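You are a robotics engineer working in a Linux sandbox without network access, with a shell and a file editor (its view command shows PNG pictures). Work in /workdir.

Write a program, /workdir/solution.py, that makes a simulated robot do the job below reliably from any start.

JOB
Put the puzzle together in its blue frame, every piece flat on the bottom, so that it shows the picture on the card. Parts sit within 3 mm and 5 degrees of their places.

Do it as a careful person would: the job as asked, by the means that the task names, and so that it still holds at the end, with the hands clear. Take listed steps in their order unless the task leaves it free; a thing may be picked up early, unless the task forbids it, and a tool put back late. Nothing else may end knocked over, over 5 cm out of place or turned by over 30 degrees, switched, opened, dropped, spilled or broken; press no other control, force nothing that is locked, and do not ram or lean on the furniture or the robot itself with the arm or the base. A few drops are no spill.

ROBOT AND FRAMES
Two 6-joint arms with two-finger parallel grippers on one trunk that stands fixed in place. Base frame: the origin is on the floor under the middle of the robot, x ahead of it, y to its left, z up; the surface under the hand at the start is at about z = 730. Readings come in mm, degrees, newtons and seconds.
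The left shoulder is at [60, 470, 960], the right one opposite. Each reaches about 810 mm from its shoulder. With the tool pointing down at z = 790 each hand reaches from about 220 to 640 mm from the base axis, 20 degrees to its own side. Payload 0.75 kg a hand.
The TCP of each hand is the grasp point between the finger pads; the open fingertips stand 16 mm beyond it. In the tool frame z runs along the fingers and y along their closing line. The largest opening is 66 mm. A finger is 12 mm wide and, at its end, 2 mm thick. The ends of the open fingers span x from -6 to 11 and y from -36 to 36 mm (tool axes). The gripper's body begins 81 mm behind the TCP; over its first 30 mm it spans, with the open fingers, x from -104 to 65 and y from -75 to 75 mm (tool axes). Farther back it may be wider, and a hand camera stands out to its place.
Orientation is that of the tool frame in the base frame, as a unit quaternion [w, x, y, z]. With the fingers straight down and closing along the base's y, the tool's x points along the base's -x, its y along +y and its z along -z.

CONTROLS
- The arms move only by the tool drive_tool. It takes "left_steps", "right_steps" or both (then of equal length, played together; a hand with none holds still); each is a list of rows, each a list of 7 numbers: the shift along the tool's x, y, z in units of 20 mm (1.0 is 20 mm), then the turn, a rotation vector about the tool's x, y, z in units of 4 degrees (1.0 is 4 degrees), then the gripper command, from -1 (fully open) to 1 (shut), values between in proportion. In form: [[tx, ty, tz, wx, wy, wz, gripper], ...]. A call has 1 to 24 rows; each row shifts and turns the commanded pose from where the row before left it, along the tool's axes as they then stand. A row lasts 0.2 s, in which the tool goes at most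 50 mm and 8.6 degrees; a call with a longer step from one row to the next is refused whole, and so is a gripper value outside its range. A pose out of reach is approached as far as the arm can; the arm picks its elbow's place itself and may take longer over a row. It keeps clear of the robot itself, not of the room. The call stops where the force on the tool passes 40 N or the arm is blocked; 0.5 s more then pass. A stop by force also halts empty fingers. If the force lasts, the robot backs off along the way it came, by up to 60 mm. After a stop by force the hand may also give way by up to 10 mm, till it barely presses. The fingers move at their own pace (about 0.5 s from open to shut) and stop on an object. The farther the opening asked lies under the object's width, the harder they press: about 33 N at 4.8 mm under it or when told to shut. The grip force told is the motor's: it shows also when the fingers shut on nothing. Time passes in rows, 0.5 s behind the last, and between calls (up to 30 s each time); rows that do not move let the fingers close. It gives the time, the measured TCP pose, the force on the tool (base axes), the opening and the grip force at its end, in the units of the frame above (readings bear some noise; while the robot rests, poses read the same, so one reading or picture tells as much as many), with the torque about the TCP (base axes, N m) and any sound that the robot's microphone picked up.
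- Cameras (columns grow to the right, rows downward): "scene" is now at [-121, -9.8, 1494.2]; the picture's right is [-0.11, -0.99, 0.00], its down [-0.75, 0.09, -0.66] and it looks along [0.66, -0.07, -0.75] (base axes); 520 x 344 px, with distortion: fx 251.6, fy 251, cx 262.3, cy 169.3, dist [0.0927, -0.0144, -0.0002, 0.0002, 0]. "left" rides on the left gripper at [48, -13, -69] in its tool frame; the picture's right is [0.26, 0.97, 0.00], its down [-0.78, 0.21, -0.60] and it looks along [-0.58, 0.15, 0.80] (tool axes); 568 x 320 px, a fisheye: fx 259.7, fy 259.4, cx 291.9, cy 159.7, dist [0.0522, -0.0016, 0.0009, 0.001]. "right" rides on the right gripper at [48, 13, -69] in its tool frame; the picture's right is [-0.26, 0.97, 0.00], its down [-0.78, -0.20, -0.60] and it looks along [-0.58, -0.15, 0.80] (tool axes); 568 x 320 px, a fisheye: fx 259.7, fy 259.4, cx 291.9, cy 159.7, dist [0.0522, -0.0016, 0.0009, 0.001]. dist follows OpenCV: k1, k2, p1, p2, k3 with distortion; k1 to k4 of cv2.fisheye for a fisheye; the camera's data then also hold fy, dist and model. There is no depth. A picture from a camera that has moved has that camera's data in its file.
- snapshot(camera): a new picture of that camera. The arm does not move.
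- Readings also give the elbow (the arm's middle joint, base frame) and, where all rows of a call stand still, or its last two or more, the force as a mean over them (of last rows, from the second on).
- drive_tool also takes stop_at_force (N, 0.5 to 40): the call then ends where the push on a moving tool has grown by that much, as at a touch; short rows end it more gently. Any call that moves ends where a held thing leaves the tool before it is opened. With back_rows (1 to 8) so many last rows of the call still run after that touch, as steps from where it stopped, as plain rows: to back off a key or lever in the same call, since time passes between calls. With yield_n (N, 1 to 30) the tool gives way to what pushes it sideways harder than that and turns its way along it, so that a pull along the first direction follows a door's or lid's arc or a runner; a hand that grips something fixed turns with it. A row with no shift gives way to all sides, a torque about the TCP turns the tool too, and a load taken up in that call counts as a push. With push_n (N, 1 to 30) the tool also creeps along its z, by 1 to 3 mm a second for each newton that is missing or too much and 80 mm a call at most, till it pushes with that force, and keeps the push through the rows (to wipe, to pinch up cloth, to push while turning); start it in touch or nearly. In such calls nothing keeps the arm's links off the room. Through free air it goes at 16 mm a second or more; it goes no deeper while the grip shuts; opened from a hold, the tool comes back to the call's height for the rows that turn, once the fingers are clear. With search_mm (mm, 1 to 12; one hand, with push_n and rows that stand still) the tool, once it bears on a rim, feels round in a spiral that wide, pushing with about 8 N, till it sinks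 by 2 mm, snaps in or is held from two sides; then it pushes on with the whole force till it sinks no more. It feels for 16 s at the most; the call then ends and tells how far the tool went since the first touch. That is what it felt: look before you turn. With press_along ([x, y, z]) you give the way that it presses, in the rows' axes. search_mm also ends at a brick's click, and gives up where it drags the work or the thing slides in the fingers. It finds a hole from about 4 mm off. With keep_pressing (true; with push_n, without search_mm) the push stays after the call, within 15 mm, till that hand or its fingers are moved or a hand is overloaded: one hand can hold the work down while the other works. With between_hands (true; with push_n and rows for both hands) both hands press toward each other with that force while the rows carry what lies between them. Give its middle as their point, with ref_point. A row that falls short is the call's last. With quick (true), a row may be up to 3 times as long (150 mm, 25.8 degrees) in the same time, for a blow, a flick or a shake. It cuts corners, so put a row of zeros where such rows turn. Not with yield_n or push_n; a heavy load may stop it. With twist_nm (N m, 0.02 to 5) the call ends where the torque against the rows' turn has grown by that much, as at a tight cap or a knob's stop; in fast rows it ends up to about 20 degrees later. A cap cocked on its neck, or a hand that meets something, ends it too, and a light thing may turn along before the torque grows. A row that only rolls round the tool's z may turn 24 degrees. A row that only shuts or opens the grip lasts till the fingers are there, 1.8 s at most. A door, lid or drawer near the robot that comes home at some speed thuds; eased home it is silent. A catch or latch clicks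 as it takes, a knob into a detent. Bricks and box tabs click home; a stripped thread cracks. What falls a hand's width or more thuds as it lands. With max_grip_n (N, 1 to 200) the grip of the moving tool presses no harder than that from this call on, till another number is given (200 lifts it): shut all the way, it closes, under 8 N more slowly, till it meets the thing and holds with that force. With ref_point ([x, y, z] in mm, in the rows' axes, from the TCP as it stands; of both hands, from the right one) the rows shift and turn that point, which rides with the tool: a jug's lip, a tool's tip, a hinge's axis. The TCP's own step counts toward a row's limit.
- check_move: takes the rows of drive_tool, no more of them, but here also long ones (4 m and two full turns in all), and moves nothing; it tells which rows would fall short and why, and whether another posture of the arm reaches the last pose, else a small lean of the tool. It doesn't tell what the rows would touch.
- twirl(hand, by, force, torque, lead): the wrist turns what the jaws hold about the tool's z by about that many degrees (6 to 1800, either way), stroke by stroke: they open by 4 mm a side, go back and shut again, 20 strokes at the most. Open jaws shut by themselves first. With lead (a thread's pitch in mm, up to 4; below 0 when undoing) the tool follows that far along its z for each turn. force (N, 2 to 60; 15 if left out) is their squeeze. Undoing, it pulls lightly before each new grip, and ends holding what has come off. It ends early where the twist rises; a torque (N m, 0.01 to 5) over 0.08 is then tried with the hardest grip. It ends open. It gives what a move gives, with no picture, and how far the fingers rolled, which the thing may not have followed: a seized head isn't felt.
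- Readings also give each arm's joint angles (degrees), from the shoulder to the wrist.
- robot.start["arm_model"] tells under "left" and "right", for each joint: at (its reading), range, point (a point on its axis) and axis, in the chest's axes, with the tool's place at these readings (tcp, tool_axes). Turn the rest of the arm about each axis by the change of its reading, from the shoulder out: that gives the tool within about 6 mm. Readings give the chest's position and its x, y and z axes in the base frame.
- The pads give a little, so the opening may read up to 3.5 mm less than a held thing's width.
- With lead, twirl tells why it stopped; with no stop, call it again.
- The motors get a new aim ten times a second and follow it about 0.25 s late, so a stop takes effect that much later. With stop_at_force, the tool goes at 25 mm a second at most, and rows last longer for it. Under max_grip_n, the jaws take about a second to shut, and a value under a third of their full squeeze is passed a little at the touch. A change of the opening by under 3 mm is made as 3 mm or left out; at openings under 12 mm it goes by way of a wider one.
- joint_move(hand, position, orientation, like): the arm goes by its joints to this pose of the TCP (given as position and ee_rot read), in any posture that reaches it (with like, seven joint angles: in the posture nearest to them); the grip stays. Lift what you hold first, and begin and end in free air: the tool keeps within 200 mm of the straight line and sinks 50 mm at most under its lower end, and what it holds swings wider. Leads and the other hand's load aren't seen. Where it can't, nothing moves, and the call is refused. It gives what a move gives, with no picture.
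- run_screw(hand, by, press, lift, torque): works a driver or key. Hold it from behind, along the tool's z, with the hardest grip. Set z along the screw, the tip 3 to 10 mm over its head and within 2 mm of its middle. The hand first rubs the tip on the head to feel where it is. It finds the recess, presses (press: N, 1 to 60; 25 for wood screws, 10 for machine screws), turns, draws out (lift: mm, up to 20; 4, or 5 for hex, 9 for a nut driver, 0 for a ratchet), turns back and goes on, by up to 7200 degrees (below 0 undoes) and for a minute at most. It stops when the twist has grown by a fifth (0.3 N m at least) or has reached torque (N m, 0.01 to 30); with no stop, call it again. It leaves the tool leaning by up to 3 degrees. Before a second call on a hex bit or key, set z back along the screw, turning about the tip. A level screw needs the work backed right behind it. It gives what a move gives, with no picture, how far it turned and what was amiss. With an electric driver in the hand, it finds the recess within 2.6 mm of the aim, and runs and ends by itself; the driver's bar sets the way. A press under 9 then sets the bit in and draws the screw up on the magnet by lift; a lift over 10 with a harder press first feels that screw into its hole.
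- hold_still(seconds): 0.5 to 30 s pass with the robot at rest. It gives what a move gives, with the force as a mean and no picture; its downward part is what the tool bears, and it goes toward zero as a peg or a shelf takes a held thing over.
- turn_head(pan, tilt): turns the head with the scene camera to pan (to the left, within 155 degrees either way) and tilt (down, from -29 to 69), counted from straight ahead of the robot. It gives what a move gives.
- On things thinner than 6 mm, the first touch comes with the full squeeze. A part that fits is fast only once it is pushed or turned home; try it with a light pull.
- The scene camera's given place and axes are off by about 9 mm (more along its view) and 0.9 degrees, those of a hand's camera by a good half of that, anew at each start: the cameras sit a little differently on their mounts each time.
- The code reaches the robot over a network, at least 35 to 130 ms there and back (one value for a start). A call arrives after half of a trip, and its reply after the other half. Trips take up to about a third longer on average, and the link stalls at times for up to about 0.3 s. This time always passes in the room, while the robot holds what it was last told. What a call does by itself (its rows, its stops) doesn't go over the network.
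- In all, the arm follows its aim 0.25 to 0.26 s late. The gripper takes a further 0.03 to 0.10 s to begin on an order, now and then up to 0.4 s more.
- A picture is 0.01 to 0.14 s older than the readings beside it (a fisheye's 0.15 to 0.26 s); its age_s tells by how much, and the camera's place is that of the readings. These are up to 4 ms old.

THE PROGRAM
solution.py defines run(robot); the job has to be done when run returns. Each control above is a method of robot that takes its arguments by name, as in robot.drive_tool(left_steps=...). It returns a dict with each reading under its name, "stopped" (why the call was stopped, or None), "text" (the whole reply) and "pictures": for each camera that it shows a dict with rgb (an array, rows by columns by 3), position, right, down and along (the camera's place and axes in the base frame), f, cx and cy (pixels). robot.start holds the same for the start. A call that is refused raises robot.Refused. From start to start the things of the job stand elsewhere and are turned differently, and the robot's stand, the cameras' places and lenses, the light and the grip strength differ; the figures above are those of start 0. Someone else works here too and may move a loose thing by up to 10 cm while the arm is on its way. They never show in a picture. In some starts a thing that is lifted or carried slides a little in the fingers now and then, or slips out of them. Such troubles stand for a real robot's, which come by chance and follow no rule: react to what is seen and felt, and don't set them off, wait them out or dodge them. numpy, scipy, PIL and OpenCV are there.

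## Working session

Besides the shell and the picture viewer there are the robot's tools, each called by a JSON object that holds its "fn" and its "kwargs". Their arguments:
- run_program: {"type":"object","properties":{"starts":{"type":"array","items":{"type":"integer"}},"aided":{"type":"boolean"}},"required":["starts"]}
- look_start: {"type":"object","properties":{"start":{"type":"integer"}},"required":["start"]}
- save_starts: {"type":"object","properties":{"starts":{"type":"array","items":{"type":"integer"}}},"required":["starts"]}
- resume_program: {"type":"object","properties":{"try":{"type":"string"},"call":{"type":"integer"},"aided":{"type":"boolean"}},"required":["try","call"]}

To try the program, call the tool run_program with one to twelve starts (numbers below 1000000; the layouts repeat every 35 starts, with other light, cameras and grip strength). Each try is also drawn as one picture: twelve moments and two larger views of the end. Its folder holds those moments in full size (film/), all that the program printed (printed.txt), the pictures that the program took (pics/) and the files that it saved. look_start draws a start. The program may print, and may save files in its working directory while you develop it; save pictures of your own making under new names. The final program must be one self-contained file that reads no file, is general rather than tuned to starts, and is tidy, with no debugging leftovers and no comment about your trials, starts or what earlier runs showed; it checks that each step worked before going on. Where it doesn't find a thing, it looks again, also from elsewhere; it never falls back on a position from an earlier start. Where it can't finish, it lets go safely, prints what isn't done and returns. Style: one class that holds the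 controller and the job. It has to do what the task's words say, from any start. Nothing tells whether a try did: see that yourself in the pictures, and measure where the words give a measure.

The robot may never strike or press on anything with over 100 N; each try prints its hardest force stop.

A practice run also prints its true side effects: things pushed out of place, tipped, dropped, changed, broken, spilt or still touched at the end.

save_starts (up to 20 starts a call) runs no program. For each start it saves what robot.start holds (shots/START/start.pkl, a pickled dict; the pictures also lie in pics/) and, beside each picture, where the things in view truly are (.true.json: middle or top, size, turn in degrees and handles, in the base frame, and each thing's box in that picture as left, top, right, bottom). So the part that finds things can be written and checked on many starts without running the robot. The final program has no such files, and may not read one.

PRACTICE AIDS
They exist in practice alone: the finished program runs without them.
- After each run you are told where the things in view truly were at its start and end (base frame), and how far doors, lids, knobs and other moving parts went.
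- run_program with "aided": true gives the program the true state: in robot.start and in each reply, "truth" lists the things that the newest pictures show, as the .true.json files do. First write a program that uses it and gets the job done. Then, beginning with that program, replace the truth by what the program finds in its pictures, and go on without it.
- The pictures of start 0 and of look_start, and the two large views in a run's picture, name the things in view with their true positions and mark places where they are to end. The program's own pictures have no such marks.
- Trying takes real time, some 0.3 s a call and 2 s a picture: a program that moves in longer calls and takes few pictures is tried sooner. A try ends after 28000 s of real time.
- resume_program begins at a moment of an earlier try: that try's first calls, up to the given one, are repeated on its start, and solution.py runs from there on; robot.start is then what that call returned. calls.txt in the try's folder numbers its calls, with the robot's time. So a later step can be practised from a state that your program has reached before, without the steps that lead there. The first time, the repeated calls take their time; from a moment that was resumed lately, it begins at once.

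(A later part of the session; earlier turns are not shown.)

```bash
cd /workdir/dev; cat src/00_head.py src/10_motion.py
```

```text
"""Assemble the harbour jigsaw in its blue frame, with two arms and their hand cameras.

Lengths are in mm and angles in degrees; a pose is a 4 x 4 matrix. The puzzle's axes start in the
middle of the finished picture's face: x to its right, y to its top, z up. Every piece is modelled
in these axes, so a piece is in its place when its pose equals the frame's.
"""
import itertools
import re
from types import SimpleNamespace

import cv2
import numpy as np
from scipy.ndimage import gaussian_filter1d
from scipy.optimize import least_squares
from scipy.spatial.transform import Rotation

# The arms.
SHOULDERS = {"left": np.array([60.0, 470.0, 960.0]), "right": np.array([60.0, -470.0, 960.0])}
UPPER_ARM, FOREARM, WRIST_TO_TCP, ELBOW_KINK = 305.9, 300.0, 199.7, 11.3
JOINT_RANGES = np.array([(-120, -50, 14, -115, 9, -171), (120, 70, 160, 115, 118, 171)])
TIP = np.array([3.0, 0.0, 16.0])  # midway between the fingers' ends, in the tool's axes
FULL_OPENING = 66.0
PLATFORM_FRONT, PLATFORM_TOP = 160.0, 845.0  # the deck that carries the arms
HAND_BODY = np.array([(x, y, z) for xs, half, zs in (((-5, 11), 36, (16,)), ((40, 75), 35, (-55, -100)),
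                                                    ((-104, 65), 75, (-81, -130)), ((-50, 50), 50, (-200,)))
                      for x in xs for y in (-half, half) for z in zs], float)

# The cut. Pieces are numbered from the bottom left, row by row.
CUTS_X, CUTS_Y = (-100, -53, 1, 49, 100), (-75, -27, 26, 75)
KNOBS_Y = ((-56, -46, -51), (4.5, 4.5, -3), (53, 53, 55.5))  # per row, on the upright cuts
KNOBS_X = ((-74, -21, 30, 72), (-81.5, -31, 30, 69.5))  # per column, on the level cuts
KNOB_RADIUS, KNOB_REACH, KNOB_NECK, HALF_GAP = 6.6, 6.92, 4.85, 0.4
THICKNESS = 16.0
PIECES, RIM = range(12), 12  # the parts of the puzzle

# The frame, the board under it and the card.
RIM_OUTER, RIM_WIDTH, RIM_Z = np.array([118, 93]), 17.5, -8.7
FRAME_BLUE = (60, 100, 170)
BOARD_OUTER, BOARD_Z, TABLE_Z = np.array([370, 170]), -21.7, -30.5
FACE_HEIGHT = 760.5  # of the finished puzzle over the floor, roughly
CARD_SCALE, CARD_LEAN, CARD_HEIGHT, CARD_TOP = 1.38, 29.0, 850.0, 955.0
CARRY_HEIGHT = 800.0
LEANS = (-15, 0, 10, 18, 25, 31, 36)  # of the hand in a grip; the farther it has to reach, the more
SKEWS = ((0, 12), (0, -12), (8, 0), (-8, 0), (8, 12), (-8, -12))  # for the very edge of its reach
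DETOUR_COST = 2.5  # of putting a piece down to grip it anew, in the planner's measure
MOST_MOVES = 90
ORDER = (8, 9, 10, 11, 4, 5, 6, 7, 0, 1, 2, 3)


def turn(axis, angle):
    """Rotation matrix about the axis "x", "y" or "z"."""
    c, s = np.cos(np.radians(angle)), np.sin(np.radians(angle))
    if axis == "x":
        return np.array([[1, 0, 0], [0, c, -s], [0, s, c]])
    if axis == "y":
        return np.array([[c, 0, s], [0, 1, 0], [-s, 0, c]])
    return np.array([[c, -s, 0], [s, c, 0], [0, 0, 1]])


def pose(position=(0, 0, 0), rotation=np.eye(3)):
    matrix = np.eye(4)
    matrix[:3, :3], matrix[:3, 3] = rotation, position
    return matrix


def inverse(matrix):
    return pose(-matrix[:3, :3].T @ matrix[:3, 3], matrix[:3, :3].T)


def apply(matrix, points):
    return np.asarray(points, float) @ matrix[:3, :3].T + matrix[:3, 3]


def raised(matrix, height):
    return pose((0, 0, height)) @ matrix


def nudge(change, centre):
    """The pose that shifts by change[:3] and turns by change[3:] about a centre."""
    rotation = cv2.Rodrigues(np.radians(np.asarray(change[3:], float)))[0]
    return pose(centre - rotation @ centre + change[:3], rotation)


def change_of(matrix, centre):
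    """The shift and turn that nudge() would need to make this pose."""
    angles = Rotation.from_matrix(matrix[:3, :3]).as_rotvec(degrees=True)
    return np.r_[apply(matrix, centre) - centre, angles]


def unit(vectors):
    return vectors / (np.linalg.norm(vectors, axis=-1, keepdims=True) + 1e-12)


def grid(*axes):
    return np.stack(np.meshgrid(*axes, indexing="ij"), -1).reshape(-1, len(axes))


def sample(image, pixels, outside=0):
    pixels = np.asarray(pixels, np.float32)
    return cv2.remap(image, pixels[..., 0], pixels[..., 1], cv2.INTER_LINEAR,
                     borderValue=(outside,) * 4)


def chroma(rgb):
    """Two colour coordinates, blue to red and purple to green, that shade leaves unchanged."""
    rgb = np.asarray(rgb, np.float32)
    red, green, blue = rgb[..., 0], rgb[..., 1], rgb[..., 2]
    total = red + green + blue + 20
    return np.stack([(red - blue) / total, 0.58 * (2 * green - red - blue) / total], -1)


def likeness(seen, expected):
    """From 1 down to 0: how well a chroma fits the expected one, which glare may have paled."""
    share = (seen * expected).sum(-1) / ((expected ** 2).sum(-1) + 1e-6)
    miss = seen - np.clip(share, 0.45, 1.3)[..., None] * expected
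    return np.exp(-(miss ** 2).sum(-1) / 0.09 ** 2)


def oval(x, y, half_x, half_y):
    angles = np.linspace(0, 2 * np.pi, 64, endpoint=False)
    return np.c_[x + half_x * np.cos(angles), y + half_y * np.sin(angles)]


def spiral(middle, radius):
    """A track of one and a half widening turns that ends in its middle."""
    angles, radii = np.arange(13) * np.pi / 4, np.r_[np.linspace(radius - 0.5, radius + 0.5, 12), 0]
    return middle + radii[:, None] * np.c_[np.cos(angles), np.sin(angles)]


def box(left, bottom, right, top):
    return np.array([(left, bottom), (right, bottom), (right, top), (left, top)], float)


def harbour_shapes():
    """The picture as coloured polygons from back to front, to be laid over sky and sea."""
    white, red, yellow = (250, 250, 250), (220, 48, 42), (250, 205, 30)
    orange, brown = (248, 145, 28), (80, 55, 40)
    shapes = [(None, box(-100, -75, 100, -12)),
              ((132, 102, 178), [(-100, -12), (-14, -12), (-32, 10.8), (-56, 4.4), (-80, 14.9),
                                 (-100, 5.8)]),
              (yellow, oval(-73.5, 48.05, 10.6, 10.6))]
    along = np.linspace(0, 20, 21)
    swell = np.c_[along, -1.1 * np.sin(0.6 * along)]
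    wave = np.r_[swell - (0, 0.5), swell[::-1] + (0, 0.5)]
    shapes += [(white, wave + start) for start in (
        (-86, -21), (-62, -33), (12, -39), (-88, -51), (-64, -63), (-14, -57), (10, -69), (-12, -27))]
    ray = np.array([(12, -2.3), (22.3, 0), (12, 2.3)])
    shapes += [(orange, ray @ turn("z", angle)[:2, :2] + (-73.5, 48.05))
               for angle in range(0, 360, 30)]
    shapes += [(white, oval(*cloud)) for cloud in (
        (-34, 55.5, 9.1, 6.9), (-23, 60, 10.9, 8.4), (-12, 54.7, 9.1, 6.9),
        (84, 21, 7.1, 5.4), (93, 24, 9, 6.9))]
    shapes += [(colour, oval(28, 52.4, half, 17.9)) for colour, half in (
        (red, 17), (yellow, 12.8), (red, 8.3), (yellow, 4))]
    shapes += [((140, 85, 42), box(24, 20.3, 32.1, 27)),
               ((82, 172, 72), [(20, -75), (100, -75), (100, -24), (76, -18), (50, -24), (32, -45)]),
               ((240, 215, 145), [(8, -75), (48, -75), (40.2, -63), (26, -54)])]
    for stripe in range(6):
        levels = np.array([stripe, stripe + 1]) / 6
        (top, bottom), (upper, lower) = 40.25 - 70.4 * levels, 6.45 + 3.65 * levels
        shapes.append((red if stripe % 2 else white, [(68 - lower, bottom), (68 + lower, bottom),
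                                                    (68 + upper, top), (68 - upper, top)]))
    shapes += [((255, 228, 50), box(63, 40.25, 73.15, 49.3)),
               ((52, 52, 68), [(60, 49.3), (76, 49.3), (68.1, 60)])]
    shapes += [((205, 48, 35), [(-48.1, -48.3), (-9, -48.3), (-0.2, -34.5), (-55.8, -34.5)]),
               (brown, box(-28.5, -34.5, -27.4, 30)),
               ((255, 250, 235), [(-26.1, -30.1), (2.5, -30.1), (-26.1, 28.3)]),
               ((250, 162, 28), [(-53.1, -30.1), (-29.8, -30.1), (-29.8, 18.3)]),
               (orange, oval(-78, -56.25, 12, 6.9)),
               (orange, [(-69.6, -56.25), (-57.7, -63), (-57.7, -49.5)]),
               (brown, oval(-84.5, -54.9, 1.25, 1.25))]
    for x, y in ((80, -42), (60, -51), (86, -61.4)):
        shapes += [((212, 62, 160), oval(x + 3.4 * np.cos(angle), y + 3.4 * np.sin(angle), 2.25, 2.25))
                   for angle in np.arange(6) * np.pi / 3]
        shapes.append(((255, 218, 60), oval(x, y, 1.9, 1.9)))
    return [(colour, np.array(corners, float)) for colour, corners in shapes]


def paint(image, corners, colour):
    """Fill a polygon on an image of the puzzle, which has 8 pixels to the mm."""
    pixels = (corners * (8, -8) + (799.5, 599.5)) * 16
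    cv2.fillPoly(image, [np.round(pixels).astype(np.int32)], colour, shift=4)
    return image


def painted(image, points):
    """What an image of the puzzle holds at these points."""
    pixels = np.round(points[..., :2] * (8, -8) + (799.5, 599.5)).astype(int)
    columns, rows = np.clip(pixels[..., 0], 0, 1599), np.clip(pixels[..., 1], 0, 1199)
    return image[rows, columns].astype(np.float32)


def harbour_picture():
    picture = np.zeros((1200, 1600, 3), np.uint8)
    picture[:696] = np.linspace((110, 185, 240), (225, 240, 245), 696)[:, None]
    picture[696:] = np.linspace((50, 160, 205), (25, 85, 170), 504)[:, None]
    for colour, corners in harbour_shapes():
        if colour:
            paint(picture, corners, colour)
    return picture


def piece_sides(piece):
    """The bottom, right, top and left side of a piece.

    Each is (outward normal, distance of the cut along it, joint). The joint is None on the border,
    else (its point on the cut, 1 for a knob or -1 for a socket, the neighbouring piece).
    """
    row, column = divmod(piece, 4)
    (left, right), (bottom, top) = CUTS_X[column:column + 2], CUTS_Y[row:row + 2]
    sideways = -1 if (row + column) % 2 else 1
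    joints = (((KNOBS_X[row - 1][column], bottom), -sideways, piece - 4) if row > 0 else None,
              ((right, KNOBS_Y[row][column]), sideways, piece + 1) if column < 3 else None,
              ((KNOBS_X[row][column], top), -sideways, piece + 4) if row < 2 else None,
              ((left, KNOBS_Y[row][column - 1]), sideways, piece - 1) if column > 0 else None)
    normals = np.array([(0.0, -1.0), (1.0, 0.0), (0.0, 1.0), (-1.0, 0.0)])
    return list(zip(normals, (-bottom, right, top, -left), joints))


def piece_outline(piece):
    """The piece's outline as an anticlockwise polygon."""
    sides, corners = piece_sides(piece), []
    for (normal, distance, joint), (ahead, end, _) in zip(sides, sides[1:] + sides[:1]):
        if joint:
            point, kind, _ = joint
            radius, neck = KNOB_RADIUS - kind * HALF_GAP, KNOB_NECK - kind * HALF_GAP
            arc = np.linspace(-1, 1, 41)[:, None] * (np.pi - np.arcsin(neck / radius))
            foot = point - HALF_GAP * normal
            head = (point + radius * np.sin(arc) * ahead
                    + kind * (KNOB_REACH + radius * np.cos(arc)) * normal)
            corners += [foot - neck * ahead, *head, foot + neck * ahead]
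        corners.append((distance - HALF_GAP) * normal + (end - HALF_GAP) * ahead)
    return np.array(corners)


def along_polygon(corners, spacing):
    """Evenly spaced points on an anticlockwise polygon, and the outward normals there."""
    closed = np.r_[corners, corners[:1]]
    lengths = np.r_[0, np.cumsum(np.linalg.norm(np.diff(closed, axis=0), axis=1))]
    stops = np.arange(spacing / 2, lengths[-1], spacing)
    before, points, after = (np.stack([np.interp(stops + shift, lengths, closed[:, axis])
                                       for axis in (0, 1)], -1) for shift in (-0.8, 0, 0.8))
    smooth = (unit(points - before) * unit(after - points)).sum(1) > 0.95
    return points[smooth], unit(after - before)[smooth, ::-1] * (1, -1)


def make_edges(points, normals, inner, outer=None, z=0.0):
    """Edge samples: place, direction, outward normal and the chroma on either side.

    The outer chroma is NaN on an outline, where anything may lie beside the edge. A seam is an
    outline next to another piece, which shows as a dark line.
    """
    count = len(points)
    edges = np.zeros(count, [("point", float, 3), ("ahead", float, 3), ("normal", float, 3),
                             ("inner", float, 2), ("outer", float, 2), ("part", int), ("seam", bool)])
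    edges["point"], edges["normal"] = np.c_[points, np.full(count, z)], np.c_[normals, np.zeros(count)]
    edges["ahead"] = np.cross((0, 0, 1), edges["normal"])
    edges["inner"], edges["outer"] = chroma(inner), np.nan if outer is None else chroma(outer)
    return edges


def moved(edges, matrix):
    edges = edges.copy()
    edges["point"] = apply(matrix, edges["point"])
    for field in ("ahead", "normal"):
        edges[field] = edges[field] @ matrix[:3, :3].T
    return edges


def even_colour(picture, points, normals):
    """The colour just beside edge points, and whether it stays the same a little further on."""
    aside = normals[:, ::-1] * (1, -1)
    near = painted(picture, points + 0.3 * normals)
    others = [painted(picture, points + out * normals + side * aside)
              for out, side in ((0.9, 0), (1.5, 0), (0.7, 0.9), (0.7, -0.9))]
    return near, np.abs(others - near).max((0, 2)) < 12


def picture_edges(picture):
    """The clean colour edges inside the picture."""
    edges = []
    for _, corners in harbour_shapes():
        points, normals = along_polygon(corners, 1.5)
        inner, even_inside = even_colour(picture, points, -normals)
        outer, even_outside = even_colour(picture, points, normals)
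        keep = even_inside & even_outside & (np.abs(inner - outer).max(1) > 45)
        edges.append(make_edges(points[keep], normals[keep], inner[keep], outer[keep]))
    return np.concatenate(edges)


def piece_model(piece, picture, inside_edges):
    outline = piece_outline(piece)
    mask = paint(np.zeros(picture.shape[:2], np.uint8), outline, 1)
    points, normals = along_polygon(outline, 1.5)
    colour, even = even_colour(picture, points, -normals)
    own = painted(cv2.erode(mask, np.ones((25, 25)), borderValue=0), inside_edges["point"]) > 0
    edges = np.r_[make_edges(points[even], normals[even], colour[even]), inside_edges[own]]
    edges["part"] = piece
    row, column = divmod(piece, 4)
    return SimpleNamespace(
        outline=np.c_[outline, np.zeros(len(outline))], mask=mask, edges=edges,
        shallow_grips=piece_grips(piece, 5.5, LEANS),
        deep_grips=piece_grips(piece, 9.0, LEANS) + piece_grips(piece, 8.5, LEANS[-2:], SKEWS),
        centre=np.array([np.mean(CUTS_X[column:column + 2]), np.mean(CUTS_Y[row:row + 2]), 0]))


def forward(hand, joints):
    """The tool's pose at these joint angles."""
    waist = turn("z", joints[0])
    forearm = waist @ turn("y", joints[1] + joints[2] - 90)
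    tool = forearm @ turn("x", joints[3]) @ turn("y", joints[4]) @ turn("x", joints[5]) @ turn("y", 90)
    upper = waist @ turn("y", joints[1] + ELBOW_KINK)[:, 2]
    return pose(SHOULDERS[hand] + UPPER_ARM * upper + FOREARM * forearm[:, 0]
                + WRIST_TO_TCP * tool[:, 2], tool)


def backward(hand, tool):
    """The joint angles for a pose of the tool; the arm is stretched straight if it is too far."""
< truncated lines 319-321 >
... ** 2) / (2 * UPPER_ARM * distance)
    upper = np.arctan2(radius, wrist[2]) - np.arccos(min(bend, 1))
    dip = np.degrees(np.arctan2(UPPER_ARM * np.cos(upper) - wrist[2],
                                radius - UPPER_ARM * np.sin(upper)))
    waist, shoulder = np.degrees(np.arctan2(wrist[1], wrist[0])), np.degrees(upper) - ELBOW_KINK
    rest = (turn("z", waist) @ turn("y", dip)).T @ tool[:3, :3] @ turn("y", -90)
    wrist_joints = np.degrees([np.arctan2(rest[1, 0], -rest[2, 0]),
                               np.arccos(np.clip(rest[0, 0], -1, 1)),
                               np.arctan2(rest[0, 1], rest[0, 2])])
    return np.r_[waist, shoulder, dip + 90 - shoulder, wrist_joints]


def dead_band(joints):
    """How far each joint's aim has to come back before the joint follows it the other way."""
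    return np.array([0.28, 1.0 + max(joints[1] - 35, 0) / 28, 0.7, 0.24, 0.4, 0.2])


def project(view, points):
    """The pixels at which a fisheye view shows these points."""
    local = apply(inverse(view.camera), points)
    radius = np.hypot(local[..., 0], local[..., 1]) + 1e-9
    angle = np.arctan2(radius, local[..., 2])
    scale = angle * np.polyval(view.distortion, np.minimum(angle, 1.5) ** 2) / radius
    return view.middle + view.focal * scale[..., None] * local[..., :2]


def finger_line(edge, opening, side, lengths):
    """Points on a finger's edge, in the tool's axes, at these distances from its start."""
    start, slope = {"end": ((7.8, 0, 16), (-1, 0, 0)),
                    "back": ((-1.9, 0, 16), (-0.355, 0.097, -1)),
                    "front": ((7.8, 2.28, 16), (0.208, 0.417, -1))}[edge]
    return (np.add(start, (0, opening / 2, 0)) + np.outer(lengths, slope)) * (1, side, 1)


def finger_edges(opening):
    """The fingers' silhouette near their ends."""
    parts = []
    for side in (1, -1):
        for edge, lengths, outward in (("end", np.linspace(1.5, 8.2, 10), (0, 0, 1)),
                                       ("back", np.linspace(2, 32, 16), (-1, 0, 0)),
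                                       ("front", np.linspace(2, 25, 16), (0.3, side, 0))):
            points = finger_line(edge, opening, side, lengths)
            edges = make_edges(points[:, :2], points[:, :2], (1, 1, 1))
            edges["point"], edges["ahead"], edges["normal"] = points, unit(points[1] - points[0]), outward
            parts.append(edges)
    return np.concatenate(parts)


def colour_features(hue):
    """Blue, warm and green channels that are about zero on the board, the table and bare card."""
    warmth, green = hue[..., 0], hue[..., 1]
    features = np.stack([np.maximum(0.03 - warmth, 0), np.maximum(warmth - 0.27, 0),
                         green - np.clip(green, -0.04, 0.06)], -1)
    return np.tanh(features * 4).astype(np.float32)


def upright(heading, lean=0.0):
    """The tool pointing down with its camera on the side `heading`; lean tips it that way."""
    return turn("z", heading) @ turn("x", 180) @ turn("y", lean)


def piece_grips(piece, depth, leans, skews=((0, 0),)):
    """Ways to pinch a piece by the top of two flat sides, beside its knobs and sockets.

    A skew is a sideways tilt and a turn of the hand; the piece swings into line as the fingers shut.
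    A grip's slack is how much higher the fingers may stay if something is in their way.
    """
    sides, grips = piece_sides(piece), []
    for first in (0, 1):
        (across, far, joint), (_, near, other) = sides[first], sides[first + 2]
        along, end, start = sides[first + 1][0], sides[first + 1][1], -sides[first - 1][1]
        joints = [each for each in (joint, other) if each]
        knobs = any(kind > 0 for _, kind, _ in joints)
        offsets = np.arange(0, (end - start) / 2 - 5, 0.5)
        for direction in (1, -1):
            clear = [offset for offset in offsets * direction
                     if all(abs((start + end) / 2 + offset - along @ point) >= (17.5 if knobs else 11)
                            for point, _, _ in joints)]
            if not clear:
                continue
            spot = across * (far - near) / 2 + along * ((start + end) / 2 + clear[0])
            for facing, lean, (tilt, yaw) in itertools.product((along, -along), leans, skews):
                rotation = upright(np.degrees(np.arctan2(facing[1], facing[0])), lean)
                tip = np.r_[spot, 5 * abs(np.sin(np.radians(lean))) - depth]
                square = pose(tip - rotation @ TIP, rotation)
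                tool = nudge((0, 0, 0, *(tilt * facing), yaw), tip) @ square
                cost = (abs(clear[0]) / 10 + 2 * knobs + (clear[0] * facing @ along < 0) * 0.3
                        + (abs(lean - 7) / 18) ** 2 + 2 * (lean < 0) + abs(tilt) / 2 + abs(yaw) / 4)
                grips.append(SimpleNamespace(tool=tool, swing=inverse(square) @ tool, facing=facing,
                                             width=far + near - 2 * HALF_GAP, cost=cost,
                                             slack=1.0 if tilt else depth - 4.5))
    return grips


class PuzzleJob:
    """The controller of both arms, what their cameras make out, and the job's steps."""

    def __init__(self, robot):
        self.robot = robot
        self.picture = harbour_picture()
        self.inside_edges = picture_edges(self.picture)
        self.models = [piece_model(piece, self.picture, self.inside_edges) for piece in PIECES]
        self.rim_edges = make_edges(*along_polygon(box(*-RIM_OUTER, *RIM_OUTER), 2), FRAME_BLUE, z=RIM_Z)
        self.rim_edges["part"] = RIM
        self.templates = self.make_templates()
        self.frame = None  # its pose, level
        self.puzzle = None  # its pose as the arm at work sees it from close by
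        self.card = None  # the pose of its picture
        self.loose = {}  # piece: where it was last seen, and how surely
        self.placed = {}  # piece: its pose in the frame
        self.failures = []  # grips that didn't work
        self.checks = []  # pieces that needed a closer look since the last one was moved
        self.arms = {hand: SimpleNamespace(
            hand=hand, offsets=np.zeros(6), lead=np.full(6, 0.25), command=-1.0, tints=[], held=None,
            parked=False) for hand in SHOULDERS}
        self.take_readings(robot.start)
        for arm in self.arms.values():
            arm.aim = arm.joints.copy()
            shot = robot.start["pictures"][arm.hand]
            axes = np.array([shot["right"], shot["down"], shot["along"]]).T
            camera = pose(shot["position"], Rotation.from_matrix(axes).as_matrix())
            arm.mount = inverse(self.tool(arm)) @ camera

    # ---- Moving the arms ----

    def take_readings(self, reply):
        for hand, arm in self.arms.items():
            rotation = Rotation.from_quat(np.roll(reply[f"{hand}_ee_rot"], -1)).as_matrix()
            arm.joints = backward(hand, pose(reply[f"{hand}_position"], rotation))
            arm.opening = reply[f"{hand}_gripper_width"]

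    def tool(self, arm):
        """Where the tool truly is: the readings, less the joints' estimated errors."""
        return forward(arm.hand, arm.joints + arm.offsets)

    def drive(self, arm, aims, rest=1):
        """Lead the commanded pose through these joint aims. False if the arm didn't get there."""
        aims = [arm.aim, *aims]
        aims += aims[-1:] * rest
        for first in range(0, len(aims) - 1, 24):
            part = aims[first:first + 25]
            rows = self.rows_between([forward(arm.hand, joints) for joints in part], arm.command)
            try:
                reply = self.robot.drive_tool(**{f"{arm.hand}_steps": rows})
            except self.robot.Refused:
                return False
            self.take_readings(reply)
            if reply["stopped"] or "short" in reply["text"]:
                arm.aim = arm.joints.copy()
                return False
            arm.aim = part[-1]
        return True

    @staticmethod
    def rows_between(poses, command):
        steps = [change_of(inverse(a) @ b, np.zeros(3)) for a, b in zip(poses, poses[1:])]
        return [[*np.round(step / (20, 20, 20, 4, 4, 4), 7).tolist(), command] for step in steps]

    def set_opening(self, arm, opening):
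        arm.command = float(np.clip(1 - 2 * opening / FULL_OPENING, -1, 1))
        self.drive(arm, [], rest=2)

    def step(self, arm, goal, pace=12.0, learn=0.5):
        """A short straight move to a true pose, allowing for the friction in each joint.

        arm.lead is how far an aim has to be ahead of a joint that turns forward. It learns from a
        share of what the move missed, which should be none where the hand may touch something.
        """
        target = backward(arm.hand, goal) - arm.offsets
        needed = target - arm.joints
        heading = np.sign(needed) * (abs(needed) > (0.02, 0.06, 0.05, 0.06, 0.06, 0.15))
        start = arm.joints + arm.lead + (heading - 1) / 2 * dead_band(target)
        change = change_of(goal @ inverse(self.tool(arm)), goal[:3, 3])
        count = int(max(np.linalg.norm(change[:3]) / pace, np.linalg.norm(change[3:]) / 4)) + 1
        finished = self.drive(arm, [start + needed * part / count for part in range(1, count + 1)])
        arm.lead = arm.lead + learn * finished * np.clip(target - arm.joints, -0.8, 0.8)
        return finished

    def rub(self, arm, point, press, track):
        """Bear down with a point of the hand by about `press` newtons and slide it along a track of
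        level shifts. Waist and wrist alone do the sliding, so that the push stays the same."""
        local, band = apply(inverse(self.tool(arm)), point), dead_band(arm.joints)
        slopes = np.stack([apply(forward(arm.hand, arm.joints + arm.offsets + 0.01 * axis), local) - point
                           for axis in np.eye(6)], 1) * 100
        levers = np.r_[0, -slopes[2, 1:3], 0, 0, 0]
        middle = arm.joints + arm.lead - band / 2 * (1, 0, 1, 1, 1, 1) + press * levers / (levers @ levers)
        turns = np.zeros((len(track) + 1, 6))
        turns[1:, [0, 4]] = np.linalg.lstsq(slopes[:2, [0, 4]], np.transpose(track), rcond=0.05)[0].T
        return self.drive(arm, list(middle + turns[1:] + np.sign(np.diff(turns, axis=0)) * band / 2), rest=0)

    def clearance(self, tool):
        """How far the hand stays from the card."""
        body = apply(tool, HAND_BODY)
        if self.card is None:
            return max(body[:, 2].min() - CARD_TOP, 500 - body[:, 0].max())
        local = apply(inverse(self.card), body)
        return max(body[:, 2].min() - CARD_TOP, local[:, 2].min(),
                   local[:, 0].min() - 155, -155 - local[:, 0].max())

    def reachable(self, hand, tool, margin):
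        """The joint angles for a pose if they keep a margin from their limits, else None."""
        joints = backward(hand, tool)
        room = np.r_[joints - JOINT_RANGES[0], JOINT_RANGES[1] - joints + self.arms[hand].offsets]
        return joints if room.min() > margin else None

    def leg(self, hand, start, end):
        """Joint angles that take the fingertips straight from pose to pose, or None."""
        first, last = backward(hand, start), backward(hand, end)
        tips = apply(start, TIP), apply(end, TIP)
        swing = np.linalg.norm(change_of(end @ inverse(start), TIP)[3:])
        count = int(max(np.linalg.norm(tips[1] - tips[0]) / 35, swing / 7)) + 1
        least_room = min(10, self.clearance(start), self.clearance(end)) - 1
        while True:
            tools = [start]
            for part in np.arange(1, count + 1) / count:
                rotation = forward(hand, first + part * (last - first))[:3, :3]
                tools.append(pose(tips[0] + part * (tips[1] - tips[0]) - rotation @ TIP, rotation))
            rows = np.array(self.rows_between(tools, 0))
            if np.linalg.norm(rows[:, 3:6], axis=1).max() < 1.8:
                break
            count += 1 + count // 8
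        path = [self.reachable(hand, tool, 1.0) for tool in tools[1:]]
        blocked = any(joints is None for joints in path)
        return None if blocked or min(map(self.clearance, tools)) < least_room else path

    def route(self, hand, start, goal):
        """A path that rises clear of the pieces, crosses over and comes down, or None."""
        def above(tool, height):
            return raised(tool, max(0.0, height - apply(tool, TIP)[2]))

        def drawn_in(tool):
            joints = backward(hand, tool)
            joints[1:5] = 20, 95, 0, 65
            return forward(hand, joints)

        up, over = above(start, CARRY_HEIGHT), above(goal, CARRY_HEIGHT)
        for detour in ([], [above(up, 880), above(over, 880)], [drawn_in(goal)],
                       [drawn_in(start), drawn_in(goal)]):
            stops = [start, up, *detour, over, goal]
            legs = [self.leg(hand, a, b) for a, b in zip(stops, stops[1:]) if not np.allclose(a, b)]
            if all(legs):
                return [joints for leg in legs for joints in leg]
        return None

    def travel(self, arm, goal):
        """Take the tool to a true pose, with the other arm out of the way."""
        self.make_way(arm)
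        arm.parked = False
        return self.follow(arm, self.route(arm.hand, self.tool(arm), goal))

    def make_way(self, arm):
        for other in self.arms.values():
            if other is not arm and not other.parked:
                self.park(other)

    def follow(self, arm, path):
        if not path:
            return path is not None
        path = np.array([arm.joints] + [joints - arm.offsets for joints in path])
        aims, heading = [], np.zeros(6)
        for joints, change in zip(path[1:], np.diff(path, axis=0)):
            heading = np.where(abs(change) > 0.05, np.sign(change), heading)
            aims.append(joints + arm.lead + (heading - 1) / 2 * dead_band(joints))
        finished = self.drive(arm, aims)
        arm.lead = np.clip(arm.lead + 0.7 * finished * (path[-1] - arm.joints), -2.5, 2.5)
        return finished

    def park(self, arm):
        joints = np.array([-8 if arm.hand == "left" else -12, 0, 95, 0, 80, 0], float)
        joints[5] = np.clip(arm.joints[5], -100, 100)
        goal = forward(arm.hand, joints)
        arm.parked = self.follow(arm, self.route(arm.hand, self.tool(arm), goal))

    def viewpoints(self, arm, target, distance, leans):
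        """Reachable tool poses whose camera has a point in clear view, by heading and lean."""
        sight = np.array([-np.sin(np.radians(17)), 0, np.cos(np.radians(17))])
        found = {}
        for heading, lean in itertools.product(range(-180, 180, 45), leans):
            rotation = upright(heading, lean)
            tool = pose(target - rotation @ (arm.mount[:3, 3] + distance * sight), rotation)
            if (self.reachable(arm.hand, tool, 8.0) is not None and self.clearance(tool) > 20
                    and apply(tool, HAND_BODY)[:, 0].min() > 175):
                found[heading, lean] = tool
        return found
```

```bash
cd /workdir/dev; cat src/40_plan.py src/60_job.py
```

```text
    # ---- Planning a piece's way ----

    def strain(self, hand, tool, margin=3.0):
        """The cost of working at a pose; infinite if it is out of reach or too near something."""
        joints = self.reachable(hand, tool, margin)
        if joints is None:
            return np.inf
        body = apply(tool, HAND_BODY)[4:]
        room = min(self.clearance(tool), self.clearance(raised(tool, 40)))
        deck = np.maximum(body[:, 0] - PLATFORM_FRONT, body[:, 2] - PLATFORM_TOP - 15).min()
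        if room < 12 or deck < -12 or self.scrapes(body):
            return np.inf
        return (max(joints[1] - 54, 0) / 7 + max(abs(joints[5]) - 150, 0) / 15
                + max(25 - joints[4], 0) / 8 + max(40 - room, 0) / 15 + max(30 - deck, 0) / 12)

    def scrapes(self, body):
        """Whether the lowest edge of a leaning hand's body comes too near what lies under it."""
        ends = body[np.argsort(body[:, 2])[:2]]
        if ends[0, 2] > FACE_HEIGHT + 18:
            return False
        edge = np.linspace(*ends, 7)
        local = apply(inverse(self.frame), edge)
        tops = np.where((np.abs(local[:, :2]) - RIM_OUTER).max(1) < 25, 0, BOARD_Z) + self.frame[2, 3]
        for piece, known in self.loose.items():
            near = np.linalg.norm((edge - self.centre_of(piece))[:, :2], axis=1) < 65
            tops[near] = np.maximum(tops[near], apply(known.pose, self.models[piece].outline)[:, 2].max())
        return (edge[:, 2] - tops).min() < 8

    def finger_room(self, piece, tool, grip):
        """The cost of the fingers coming down on the board or the frame, or near other pieces."""
        spans = np.outer((-1, 1), (grip.width / 2 + 2, grip.width / 2 + 9)).ravel()
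        fingers = apply(tool, grid((-5, 3, 11), spans, [16]))
        local = apply(inverse(self.frame), fingers)
        room = -10 if (self.top_at(local) - local[:, 2]).max() > grip.slack else np.inf
        for other, known in self.loose.items():
            if other != piece and np.linalg.norm(self.centre_of(other) - tool[:3, 3]) < 110:
                outline = apply(known.pose, self.models[other].outline)[:, :2].astype(np.float32)
                room = min(room, *(-cv2.pointPolygonTest(outline, point, True)
                                   for point in fingers[:, :2].tolist()))
        return 0 if room > 6 else min((6 - room) / 2, 8)

    def options(self, piece, place, choices, loose=True):
        """Of these (cost, arm, grip), those that work with the piece at a pose, cheapest first."""
        rated = []
        for cost, arm, grip in choices:
            tool = place @ grip.tool
            cost += self.strain(arm.hand, tool)
            if cost < np.inf:
                rated.append((cost + (self.finger_room(piece, tool, grip) if loose else 0), arm, grip))
        return sorted(rated, key=lambda each: each[0])

    def choices(self, piece, grips):
        return [(grip.cost + 3 * self.failures.count((piece, arm.hand, id(grip))), arm, grip)
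                for arm in self.arms.values() for grip in grips]

    def allowed(self, arm, tool):
        """Near the robot's own body, ask it whether the hand may go there with some room to spare."""
        if apply(tool, HAND_BODY)[:, 0].min() > PLATFORM_FRONT + 110:
            return True
        self.make_way(arm)
        goal = backward(arm.hand, tool) - arm.offsets
        high = backward(arm.hand, pose((90, 0, 150)) @ tool)
        poses = [forward(arm.hand, arm.aim + part * (high - arm.aim)) for part in np.linspace(0, 1, 7)]
        poses += [pose(shift) @ forward(arm.hand, goal) for shift in ((0, 0, 55), (-5, 0, 20), (-5, 0, -6))]
        try:
            reply = self.robot.check_move(**{f"{arm.hand}_steps": self.rows_between(poses, arm.command)})
        except self.robot.Refused:
            return False
        return not re.search(r"short: row (\d+, )*[789]\b", reply["text"])

    def resting_places(self, piece):
        """Free flat spots on the board, or in the empty part of the frame, to put a piece down."""
        spots = []
        for x, y in grid(np.arange(-320, 321, 16), np.arange(-120, 121, 15)):
            if abs(x) < 49 and abs(y) < 23:
                spot = np.array([x, y, 0.0])
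                if any(np.linalg.norm(self.models[other].outline - spot, axis=1).min() < 55
                       or painted(self.models[other].mask, spot) for other in self.placed):
                    continue
            elif np.linalg.norm(np.maximum(np.abs((x, y)) - RIM_OUTER, 0)) > 64:
                spot = np.array([x, y, BOARD_Z + THICKNESS])
            else:
                continue
            spot = apply(self.frame, spot)
            if all(np.linalg.norm(apply(known.pose, self.models[other].outline) - spot, axis=1).min() > 52
                   for other, known in self.loose.items() if other != piece):
                spots.append(spot)
        return spots

    def plan(self, piece, away):
        """(arm, grip, resting pose) for the piece's next move; no resting pose means into the frame.

        away: the piece has to be laid down outside the frame.
        """
        now = self.loose[piece].pose
        behind = [normal for normal, _, joint in piece_sides(piece) if joint and joint[2] in self.placed]
        finishes = self.options(piece, self.frame, [
            (cost + 0.7 * (not any(normal @ grip.facing > 0.5 for normal in behind)), arm, grip)
            for cost, arm, grip in self.choices(piece, self.models[piece].shallow_grips)], loose=False)
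        if not finishes:
            return None
        plans = [] if away else [(*option, None) for option in self.options(piece, now, finishes)]
        if not plans or plans[0][0] > finishes[0][0] + DETOUR_COST:
            plans += self.detours(piece, finishes[:16], away)
        refused = []
        for _, arm, grip, rest in sorted(plans, key=lambda each: each[0]):
            if (arm.hand, id(grip)) in refused:
                continue
            if not self.allowed(arm, now @ grip.tool):
                refused.append((arm.hand, id(grip)))
            elif self.allowed(arm, (self.frame if rest is None else rest) @ grip.tool):
                return arm, grip, rest
        return None

    def detours(self, piece, finishes, away):
        """(cost, arm, grip, resting pose) for moves that lay a piece ready for one of these grips."""
        def awkwardness(spot):
            reaches = [np.linalg.norm((spot - SHOULDERS[arm.hand])[:2])
                       for _, arm, _ in starts[:1] + finishes[:1]]
            return max(abs(reach - 430) for reach in reaches) + max(320 - spot[0], 0)

        model, plans = self.models[piece], []
        starts = self.options(piece, self.loose[piece].pose, self.choices(piece, model.deep_grips))[:24]
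        spots = [spot for spot in self.resting_places(piece) if not (away and self.is_in_frame(spot))]
        for spot, yaw in itertools.product(sorted(spots, key=awkwardness)[:12], range(0, 360, 30)):
            rest = pose(spot, turn("z", yaw)) @ pose(-model.centre)
            seconds = self.options(piece, rest, finishes, loose=False)
            firsts = self.options(piece, rest, starts, loose=False)[:4] if seconds else []
            plans += [(seconds[0][0] + DETOUR_COST + (cost - starts[0][0]) / 2, arm, grip, rest)
                      for cost, arm, grip in firsts]
        return plans

    def is_in_frame(self, point):
        return (abs(apply(inverse(self.frame), point)[:2]) < RIM_OUTER).all()

    def next_move(self):
        """The piece to move next and its plan, or None.

        Pieces go in from the far left corner on, so that each meets two neighbours at most. One that
        keeps failing has to wait, and others that lie loose in the frame are first taken out.
        """
        def setbacks(piece):
            return sum(failure[0] == piece for failure in self.failures) // 4

        def delay(piece):
            awaited = sum(joint[2] not in self.placed for _, _, joint in piece_sides(piece)[2:] if joint)
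            return awaited + setbacks(piece)

        queue = sorted((piece for piece in ORDER if piece in self.loose), key=delay)
        strays = [piece for piece in queue if self.is_in_frame(self.centre_of(piece)) and setbacks(piece) < 2]
        strays = [] if strays == queue[:1] else sorted(strays, key=lambda piece: -self.centre_of(piece)[2])
        for index, piece in enumerate(strays + queue):
            plan = self.plan(piece, away=index < len(strays))
            if plan:
                return piece, plan
        return None

    # ---- Checking ----

    def book(self, view, piece, guess):
        """Fit a piece at its seat, or else near a guess, and book it as placed if it lies flat
        between its neighbours, otherwise as loose. Its pose in the frame, or None if it isn't seen."""
        self.placed.pop(piece, None)
        self.loose.pop(piece, None)
        model, seat = self.models[piece], self.seat(piece)
        fit = self.fit_seated(view, piece, seat)
        if fit.support < 0.75:
            fit = max(fit, self.fit_piece(view, piece, guess), key=lambda each: each.support)
        if fit.support < 0.5:
            self.note("SEAT unseen", piece, fit.support)
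            return None
        place = inverse(self.puzzle) @ fit.pose
        self.note("SEAT", piece, change_of(place, model.centre), fit.support, apply(place, model.outline)[:, 2].max())
        if self.is_flat(piece, place) and self.distance(piece, inverse(seat) @ place) < 3.5:
            self.placed[piece] = nudge(change_of(place, model.centre) * (1, 1, 0, 0, 0, 1), model.centre)
        else:
            self.loose[piece] = SimpleNamespace(pose=fit.pose, quality=1.0 + 0.3 * fit.support, doubt=0.0)
        return place

    def is_flat(self, piece, place):
        return apply(place, self.models[piece].outline)[:, 2].max() < 1.7

    def is_hooked(self, piece, place):
        """Whether a piece at a pose in the frame is near enough to its seat to be pressed home."""
        return self.distance(piece, inverse(self.seat(piece)) @ place) < 6 and self.sunk(piece, place) > 2

    def is_nearly_in(self, piece):
        """Whether pressing a loose piece home is still worth a try."""
        return (self.checks.count(piece) < 2
                and self.is_hooked(piece, inverse(self.frame) @ self.loose[piece].pose))

    def is_covered(self, piece):
        """Whether a loose piece lies on a placed one."""
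        centre = apply(self.frame, self.models[piece].centre)
        return any(np.linalg.norm((self.centre_of(other) - centre)[:2]) < 43 for other in self.loose)

    def distance(self, piece, place):
        """How far a pose is from the piece's place, in mm; a turn counts in the tolerances' ratio."""
        x, y, _, _, _, yaw = change_of(place, self.models[piece].centre)
        return max(np.hypot(x, y), abs(yaw) * 3 / 5)

    def stroke_off_rim(self, piece, place):
        """Where the fingertips start and end to push a piece off the rim, or None if it isn't on it."""
        model, strokes = self.models[piece], {}
        underside = apply(place, model.outline - (0, 0, THICKNESS))
        for normal, distance, joint in piece_sides(piece):
            normal = np.r_[normal, 0]
            outermost = underside[(underside @ normal).argmax()]
            overhang = outermost @ normal - distance
            if not joint and overhang > 1 and outermost[2] > RIM_Z - 1.5:
                edge = model.centre + (distance - model.centre @ normal) * normal + (0, 0, 2.5)
                strokes[overhang] = edge + (overhang + 11) * normal, edge
        return strokes[max(strokes)] if strokes else None

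    def press(self, piece, place):
        """With shut fingers, push a piece off the rim, or else press it down and to its place.
        The arm used, or None."""
        spot = self.models[piece].centre + np.r_[np.clip(place[2, :2] * 150, -9, 9), 0]
        top, stroke = apply(place, spot), self.stroke_off_rim(piece, place)
        first, last = stroke or (top + (0, 0, 5), np.r_[top[:2], -1])
        self.note("STROKE", stroke)
        rotations = [upright(heading, lean) for heading in range(0, 360, 45) for lean in (5, 15, 25)]
        touches = [SimpleNamespace(tool=pose(last - rotation @ TIP, rotation)) for rotation in rotations]
        choices = [(3 * touch.tool[2, 0] + self.effort(arm, self.frame @ touch.tool) / 100, arm, touch)
                   for arm in self.arms.values() for touch in touches]
        for _, arm, touch in self.options(piece, self.frame, choices, loose=False)[:6]:
            if self.allowed(arm, self.frame @ touch.tool):
                break
        else:
            return None
        self.set_opening(arm, 0.0)
        self.puzzle, ready = self.frame, pose(first - last) @ touch.tool
        if (self.travel(arm, self.frame @ raised(ready, 32 - first[2]))
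                and self.sight_puzzle(self.look(arm), tracking=False)
                and self.step(arm, self.puzzle @ ready)
                and self.step(arm, self.puzzle @ touch.tool, pace=2.0, learn=0) and not stroke):
            self.slide_tip(arm, self.puzzle[:2, :2] @ (spot - top)[:2], shake=not self.is_flat(piece, place))
        self.rise(arm, 40)
        self.set_opening(arm, FULL_OPENING)
        return arm

    def slide_tip(self, arm, shift, shake):
        """Bear down with the fingertips and move them by a level shift, after a shake if asked."""
        tip = apply(self.tool(arm), TIP)
        goal = tip[:2] + shift
        for _ in range(1 + shake):
            self.rub(arm, tip, 5.0, spiral((0, 0), 2.0) if shake else np.zeros((2, 2)))
            tip = apply(self.tool(arm), TIP)
        for extra in (1.5, 2.5, 3.5, 4.5):
            miss = goal - tip[:2]
            self.note("SHOVE", shift, miss, tip[2])
            if np.linalg.norm(miss) < 0.7:
                break
            self.rub(arm, tip, 3.5, np.outer(np.linspace(0.25, 1, 4), miss + extra * unit(miss)))
            tip = apply(self.tool(arm), TIP)

    def settle(self, arm, piece, guess, tolerance):
        """Check a piece in the frame from where the arm is, and press it home if it stands proud
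        or lies off its place. True if it was right at the first look."""
        for attempt in range(4):
            view = self.look(arm)
            place = self.book(view, piece, guess) if self.sight_puzzle(view, tracking=False) else None
            if place is None:
                self.recover(piece, apply(guess, self.models[piece].centre))
                return False
            if piece in self.placed and self.distance(piece, place) < tolerance:
                return attempt == 0
            if attempt == 3 or not self.is_hooked(piece, place):
                return False
            self.note("PRESS", piece)
            guess, arm = self.puzzle @ place, self.press(piece, place)
            if not arm:
                return False

    def check(self, piece, guess, tolerance):
        """Go and settle a piece that should be at its seat. True if it was right."""
        self.checks.append(piece)
        view = self.view_spot(apply(self.frame, self.models[piece].centre), 130, self.checks.count(piece) - 1,
                              leans=(5, 15, 25))
        self.puzzle = self.frame
        return bool(view) and self.settle(view.arm, piece, guess, tolerance)

    def recover(self, piece, spot):
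        """Look for a piece that went astray near a spot."""
        self.note("RECOVER", piece, spot)
        self.placed.pop(piece, None)
        self.loose.pop(piece, None)
        for variant in range(4):
            view = self.view_spot(np.r_[spot[:2], FACE_HEIGHT], 230 - 50 * (variant % 2), variant)
            if view and (piece in self.note_pieces(view, spot[:2], (150, 150))
                         or self.note_fallen(view, piece, spot[:2])):
                return

    def inspect(self, pieces, tolerance):
        """Look at these placed pieces from close above, and correct those that need it.
        True if all were right."""
        due = list(pieces)
        for variant, aside in itertools.product(range(2), (-50, 50)):
            group = [piece for piece in due if self.models[piece].centre[0] * aside > 0]
            view = group and self.view_spot(apply(self.frame, (aside, 0, 0)), 160, variant, (15, 25))
            self.puzzle = self.frame
            if not view or not self.sight_puzzle(view, tracking=False):
                continue
            for piece in group:
                fit = self.fit_seated(view, piece, self.placed[piece])
                place = inverse(self.puzzle) @ fit.pose
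                self.note("CHECKED", piece, change_of(place, self.models[piece].centre), fit.support, fit.doubt, change_of(self.placed[piece], self.models[piece].centre)[[0, 1, 5]])
                if (fit.support > 0.6 and self.is_flat(piece, place)
                        and self.distance(piece, self.placed[piece]) < tolerance):
                    due.remove(piece)
        self.note("DOUBTED", due)
        return all([self.check(piece, self.frame @ self.placed[piece], tolerance) for piece in due])

    # ---- The job ----

    def move_piece(self, piece, arm, grip, rest):
        """Take a piece into the frame or to a resting pose, and see what became of it.
        False if the pieces in the frame may have been disturbed."""
        origin = self.centre_of(piece)
        clear = not self.is_in_frame(origin)
        self.note("== piece", piece, arm.hand, grip.facing, np.degrees(np.arccos(-grip.tool[2, 2])).round(), rest is not None, origin)
        if not self.pick(arm, piece, grip):
            if piece not in self.loose:
                self.recover(piece, origin)
            return clear
        self.checks.clear()
        if rest is None and self.insert(arm):
            self.release(arm)
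            clear &= self.settle(arm, piece, self.loose[piece].pose, tolerance=4.0)
            if piece not in self.placed:
                self.failures.append((piece, arm.hand, id(grip)))
            return clear
        if rest is None:
            self.note("INSERT FAILED")
            self.failures.append((piece, arm.hand, id(grip)))
            self.rise(arm, 30)
            clear, rest = False, self.refuge(arm) if self.sight_held(arm, self.look(arm)) else None
        rested = rest is not None and self.put_down(arm, rest)
        if not rested:
            self.put_down_here(arm)
        spot = self.tool(arm)[:3, 3]
        self.release(arm)
        if not (rested and self.sight_piece(arm, piece, search=False)):
            self.recover(piece, spot)
        return clear

    def refuge(self, arm):
        """The easiest resting pose for the held piece, or None."""
        centre = self.models[arm.held.piece].centre
        rests = [pose(spot, turn("z", yaw)) @ pose(-centre)
                 for spot in self.resting_places(arm.held.piece)[::3] for yaw in range(0, 360, 45)]
        tools = [rest @ inverse(arm.held.pose) for rest in rests]
        costs = [self.strain(arm.hand, tool) + self.effort(arm, tool) / 100 for tool in tools]
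        for index in np.argsort(costs)[:5]:
            if costs[index] < np.inf and self.allowed(arm, tools[index]):
                return rests[index]
        return None

    def assemble(self):
        """Put in all the pieces. Inspect them after any trouble, and at the end till all are right."""
        sought, inspections, suspects = [], 0, set()
        for _ in range(MOST_MOVES):
            left = [piece for piece in ORDER if piece not in self.placed]
            exposed = [piece for piece in self.placed if piece in suspects and not self.is_covered(piece)]
            hooked = [piece for piece in self.loose if self.is_nearly_in(piece)]
            if not left:
                inspections += 1
                if inspections > 4 or self.inspect(ORDER, tolerance=2.0):
                    return
            elif left[0] not in self.loose and sought.count(left[0]) < 2:
                sought.append(left[0])
                self.survey(left[:1])
            elif exposed:
                suspects -= set(exposed)
                self.inspect(exposed, tolerance=4.0)
            elif hooked:
                self.check(hooked[0], self.loose[hooked[0]].pose, tolerance=4.0)
            elif not (move := self.next_move()):
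                return
            elif not self.move_piece(move[0], *move[1]):
                suspects = set(self.placed)

    def run(self):
        """Find the frame, the card and the pieces, do the puzzle, and take the hands away."""
        if not self.find_fingertips():
            print("Not done, no piece is in place: the cameras could not make out the fingertips.")
            return
        views = self.calibrate()
        if not views:
            print("Not done, no piece is in place: the blue frame was not found.")
            return
        for view in views:
            self.note_pieces(view, self.frame[:2, 3], (300, 500))
        self.survey(PIECES)
        self.note("frame", self.frame[:3, 3], "card", self.card is not None, {i: round(float(k.quality), 2) for i, k in self.loose.items()})
        self.assemble()
        for arm in self.arms.values():
            if not arm.parked:
                self.park(arm)
        left = [piece for piece in PIECES
                if piece not in self.placed or self.distance(piece, self.placed[piece]) > 3]
        print(f"Not done: pieces {left} are not in their places." if left else "The puzzle is complete.")

    def note(self, *values):
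        print(self.robot.t, *[round(float(v), 2) if isinstance(v, (float, np.floating)) else v for v in values])
```

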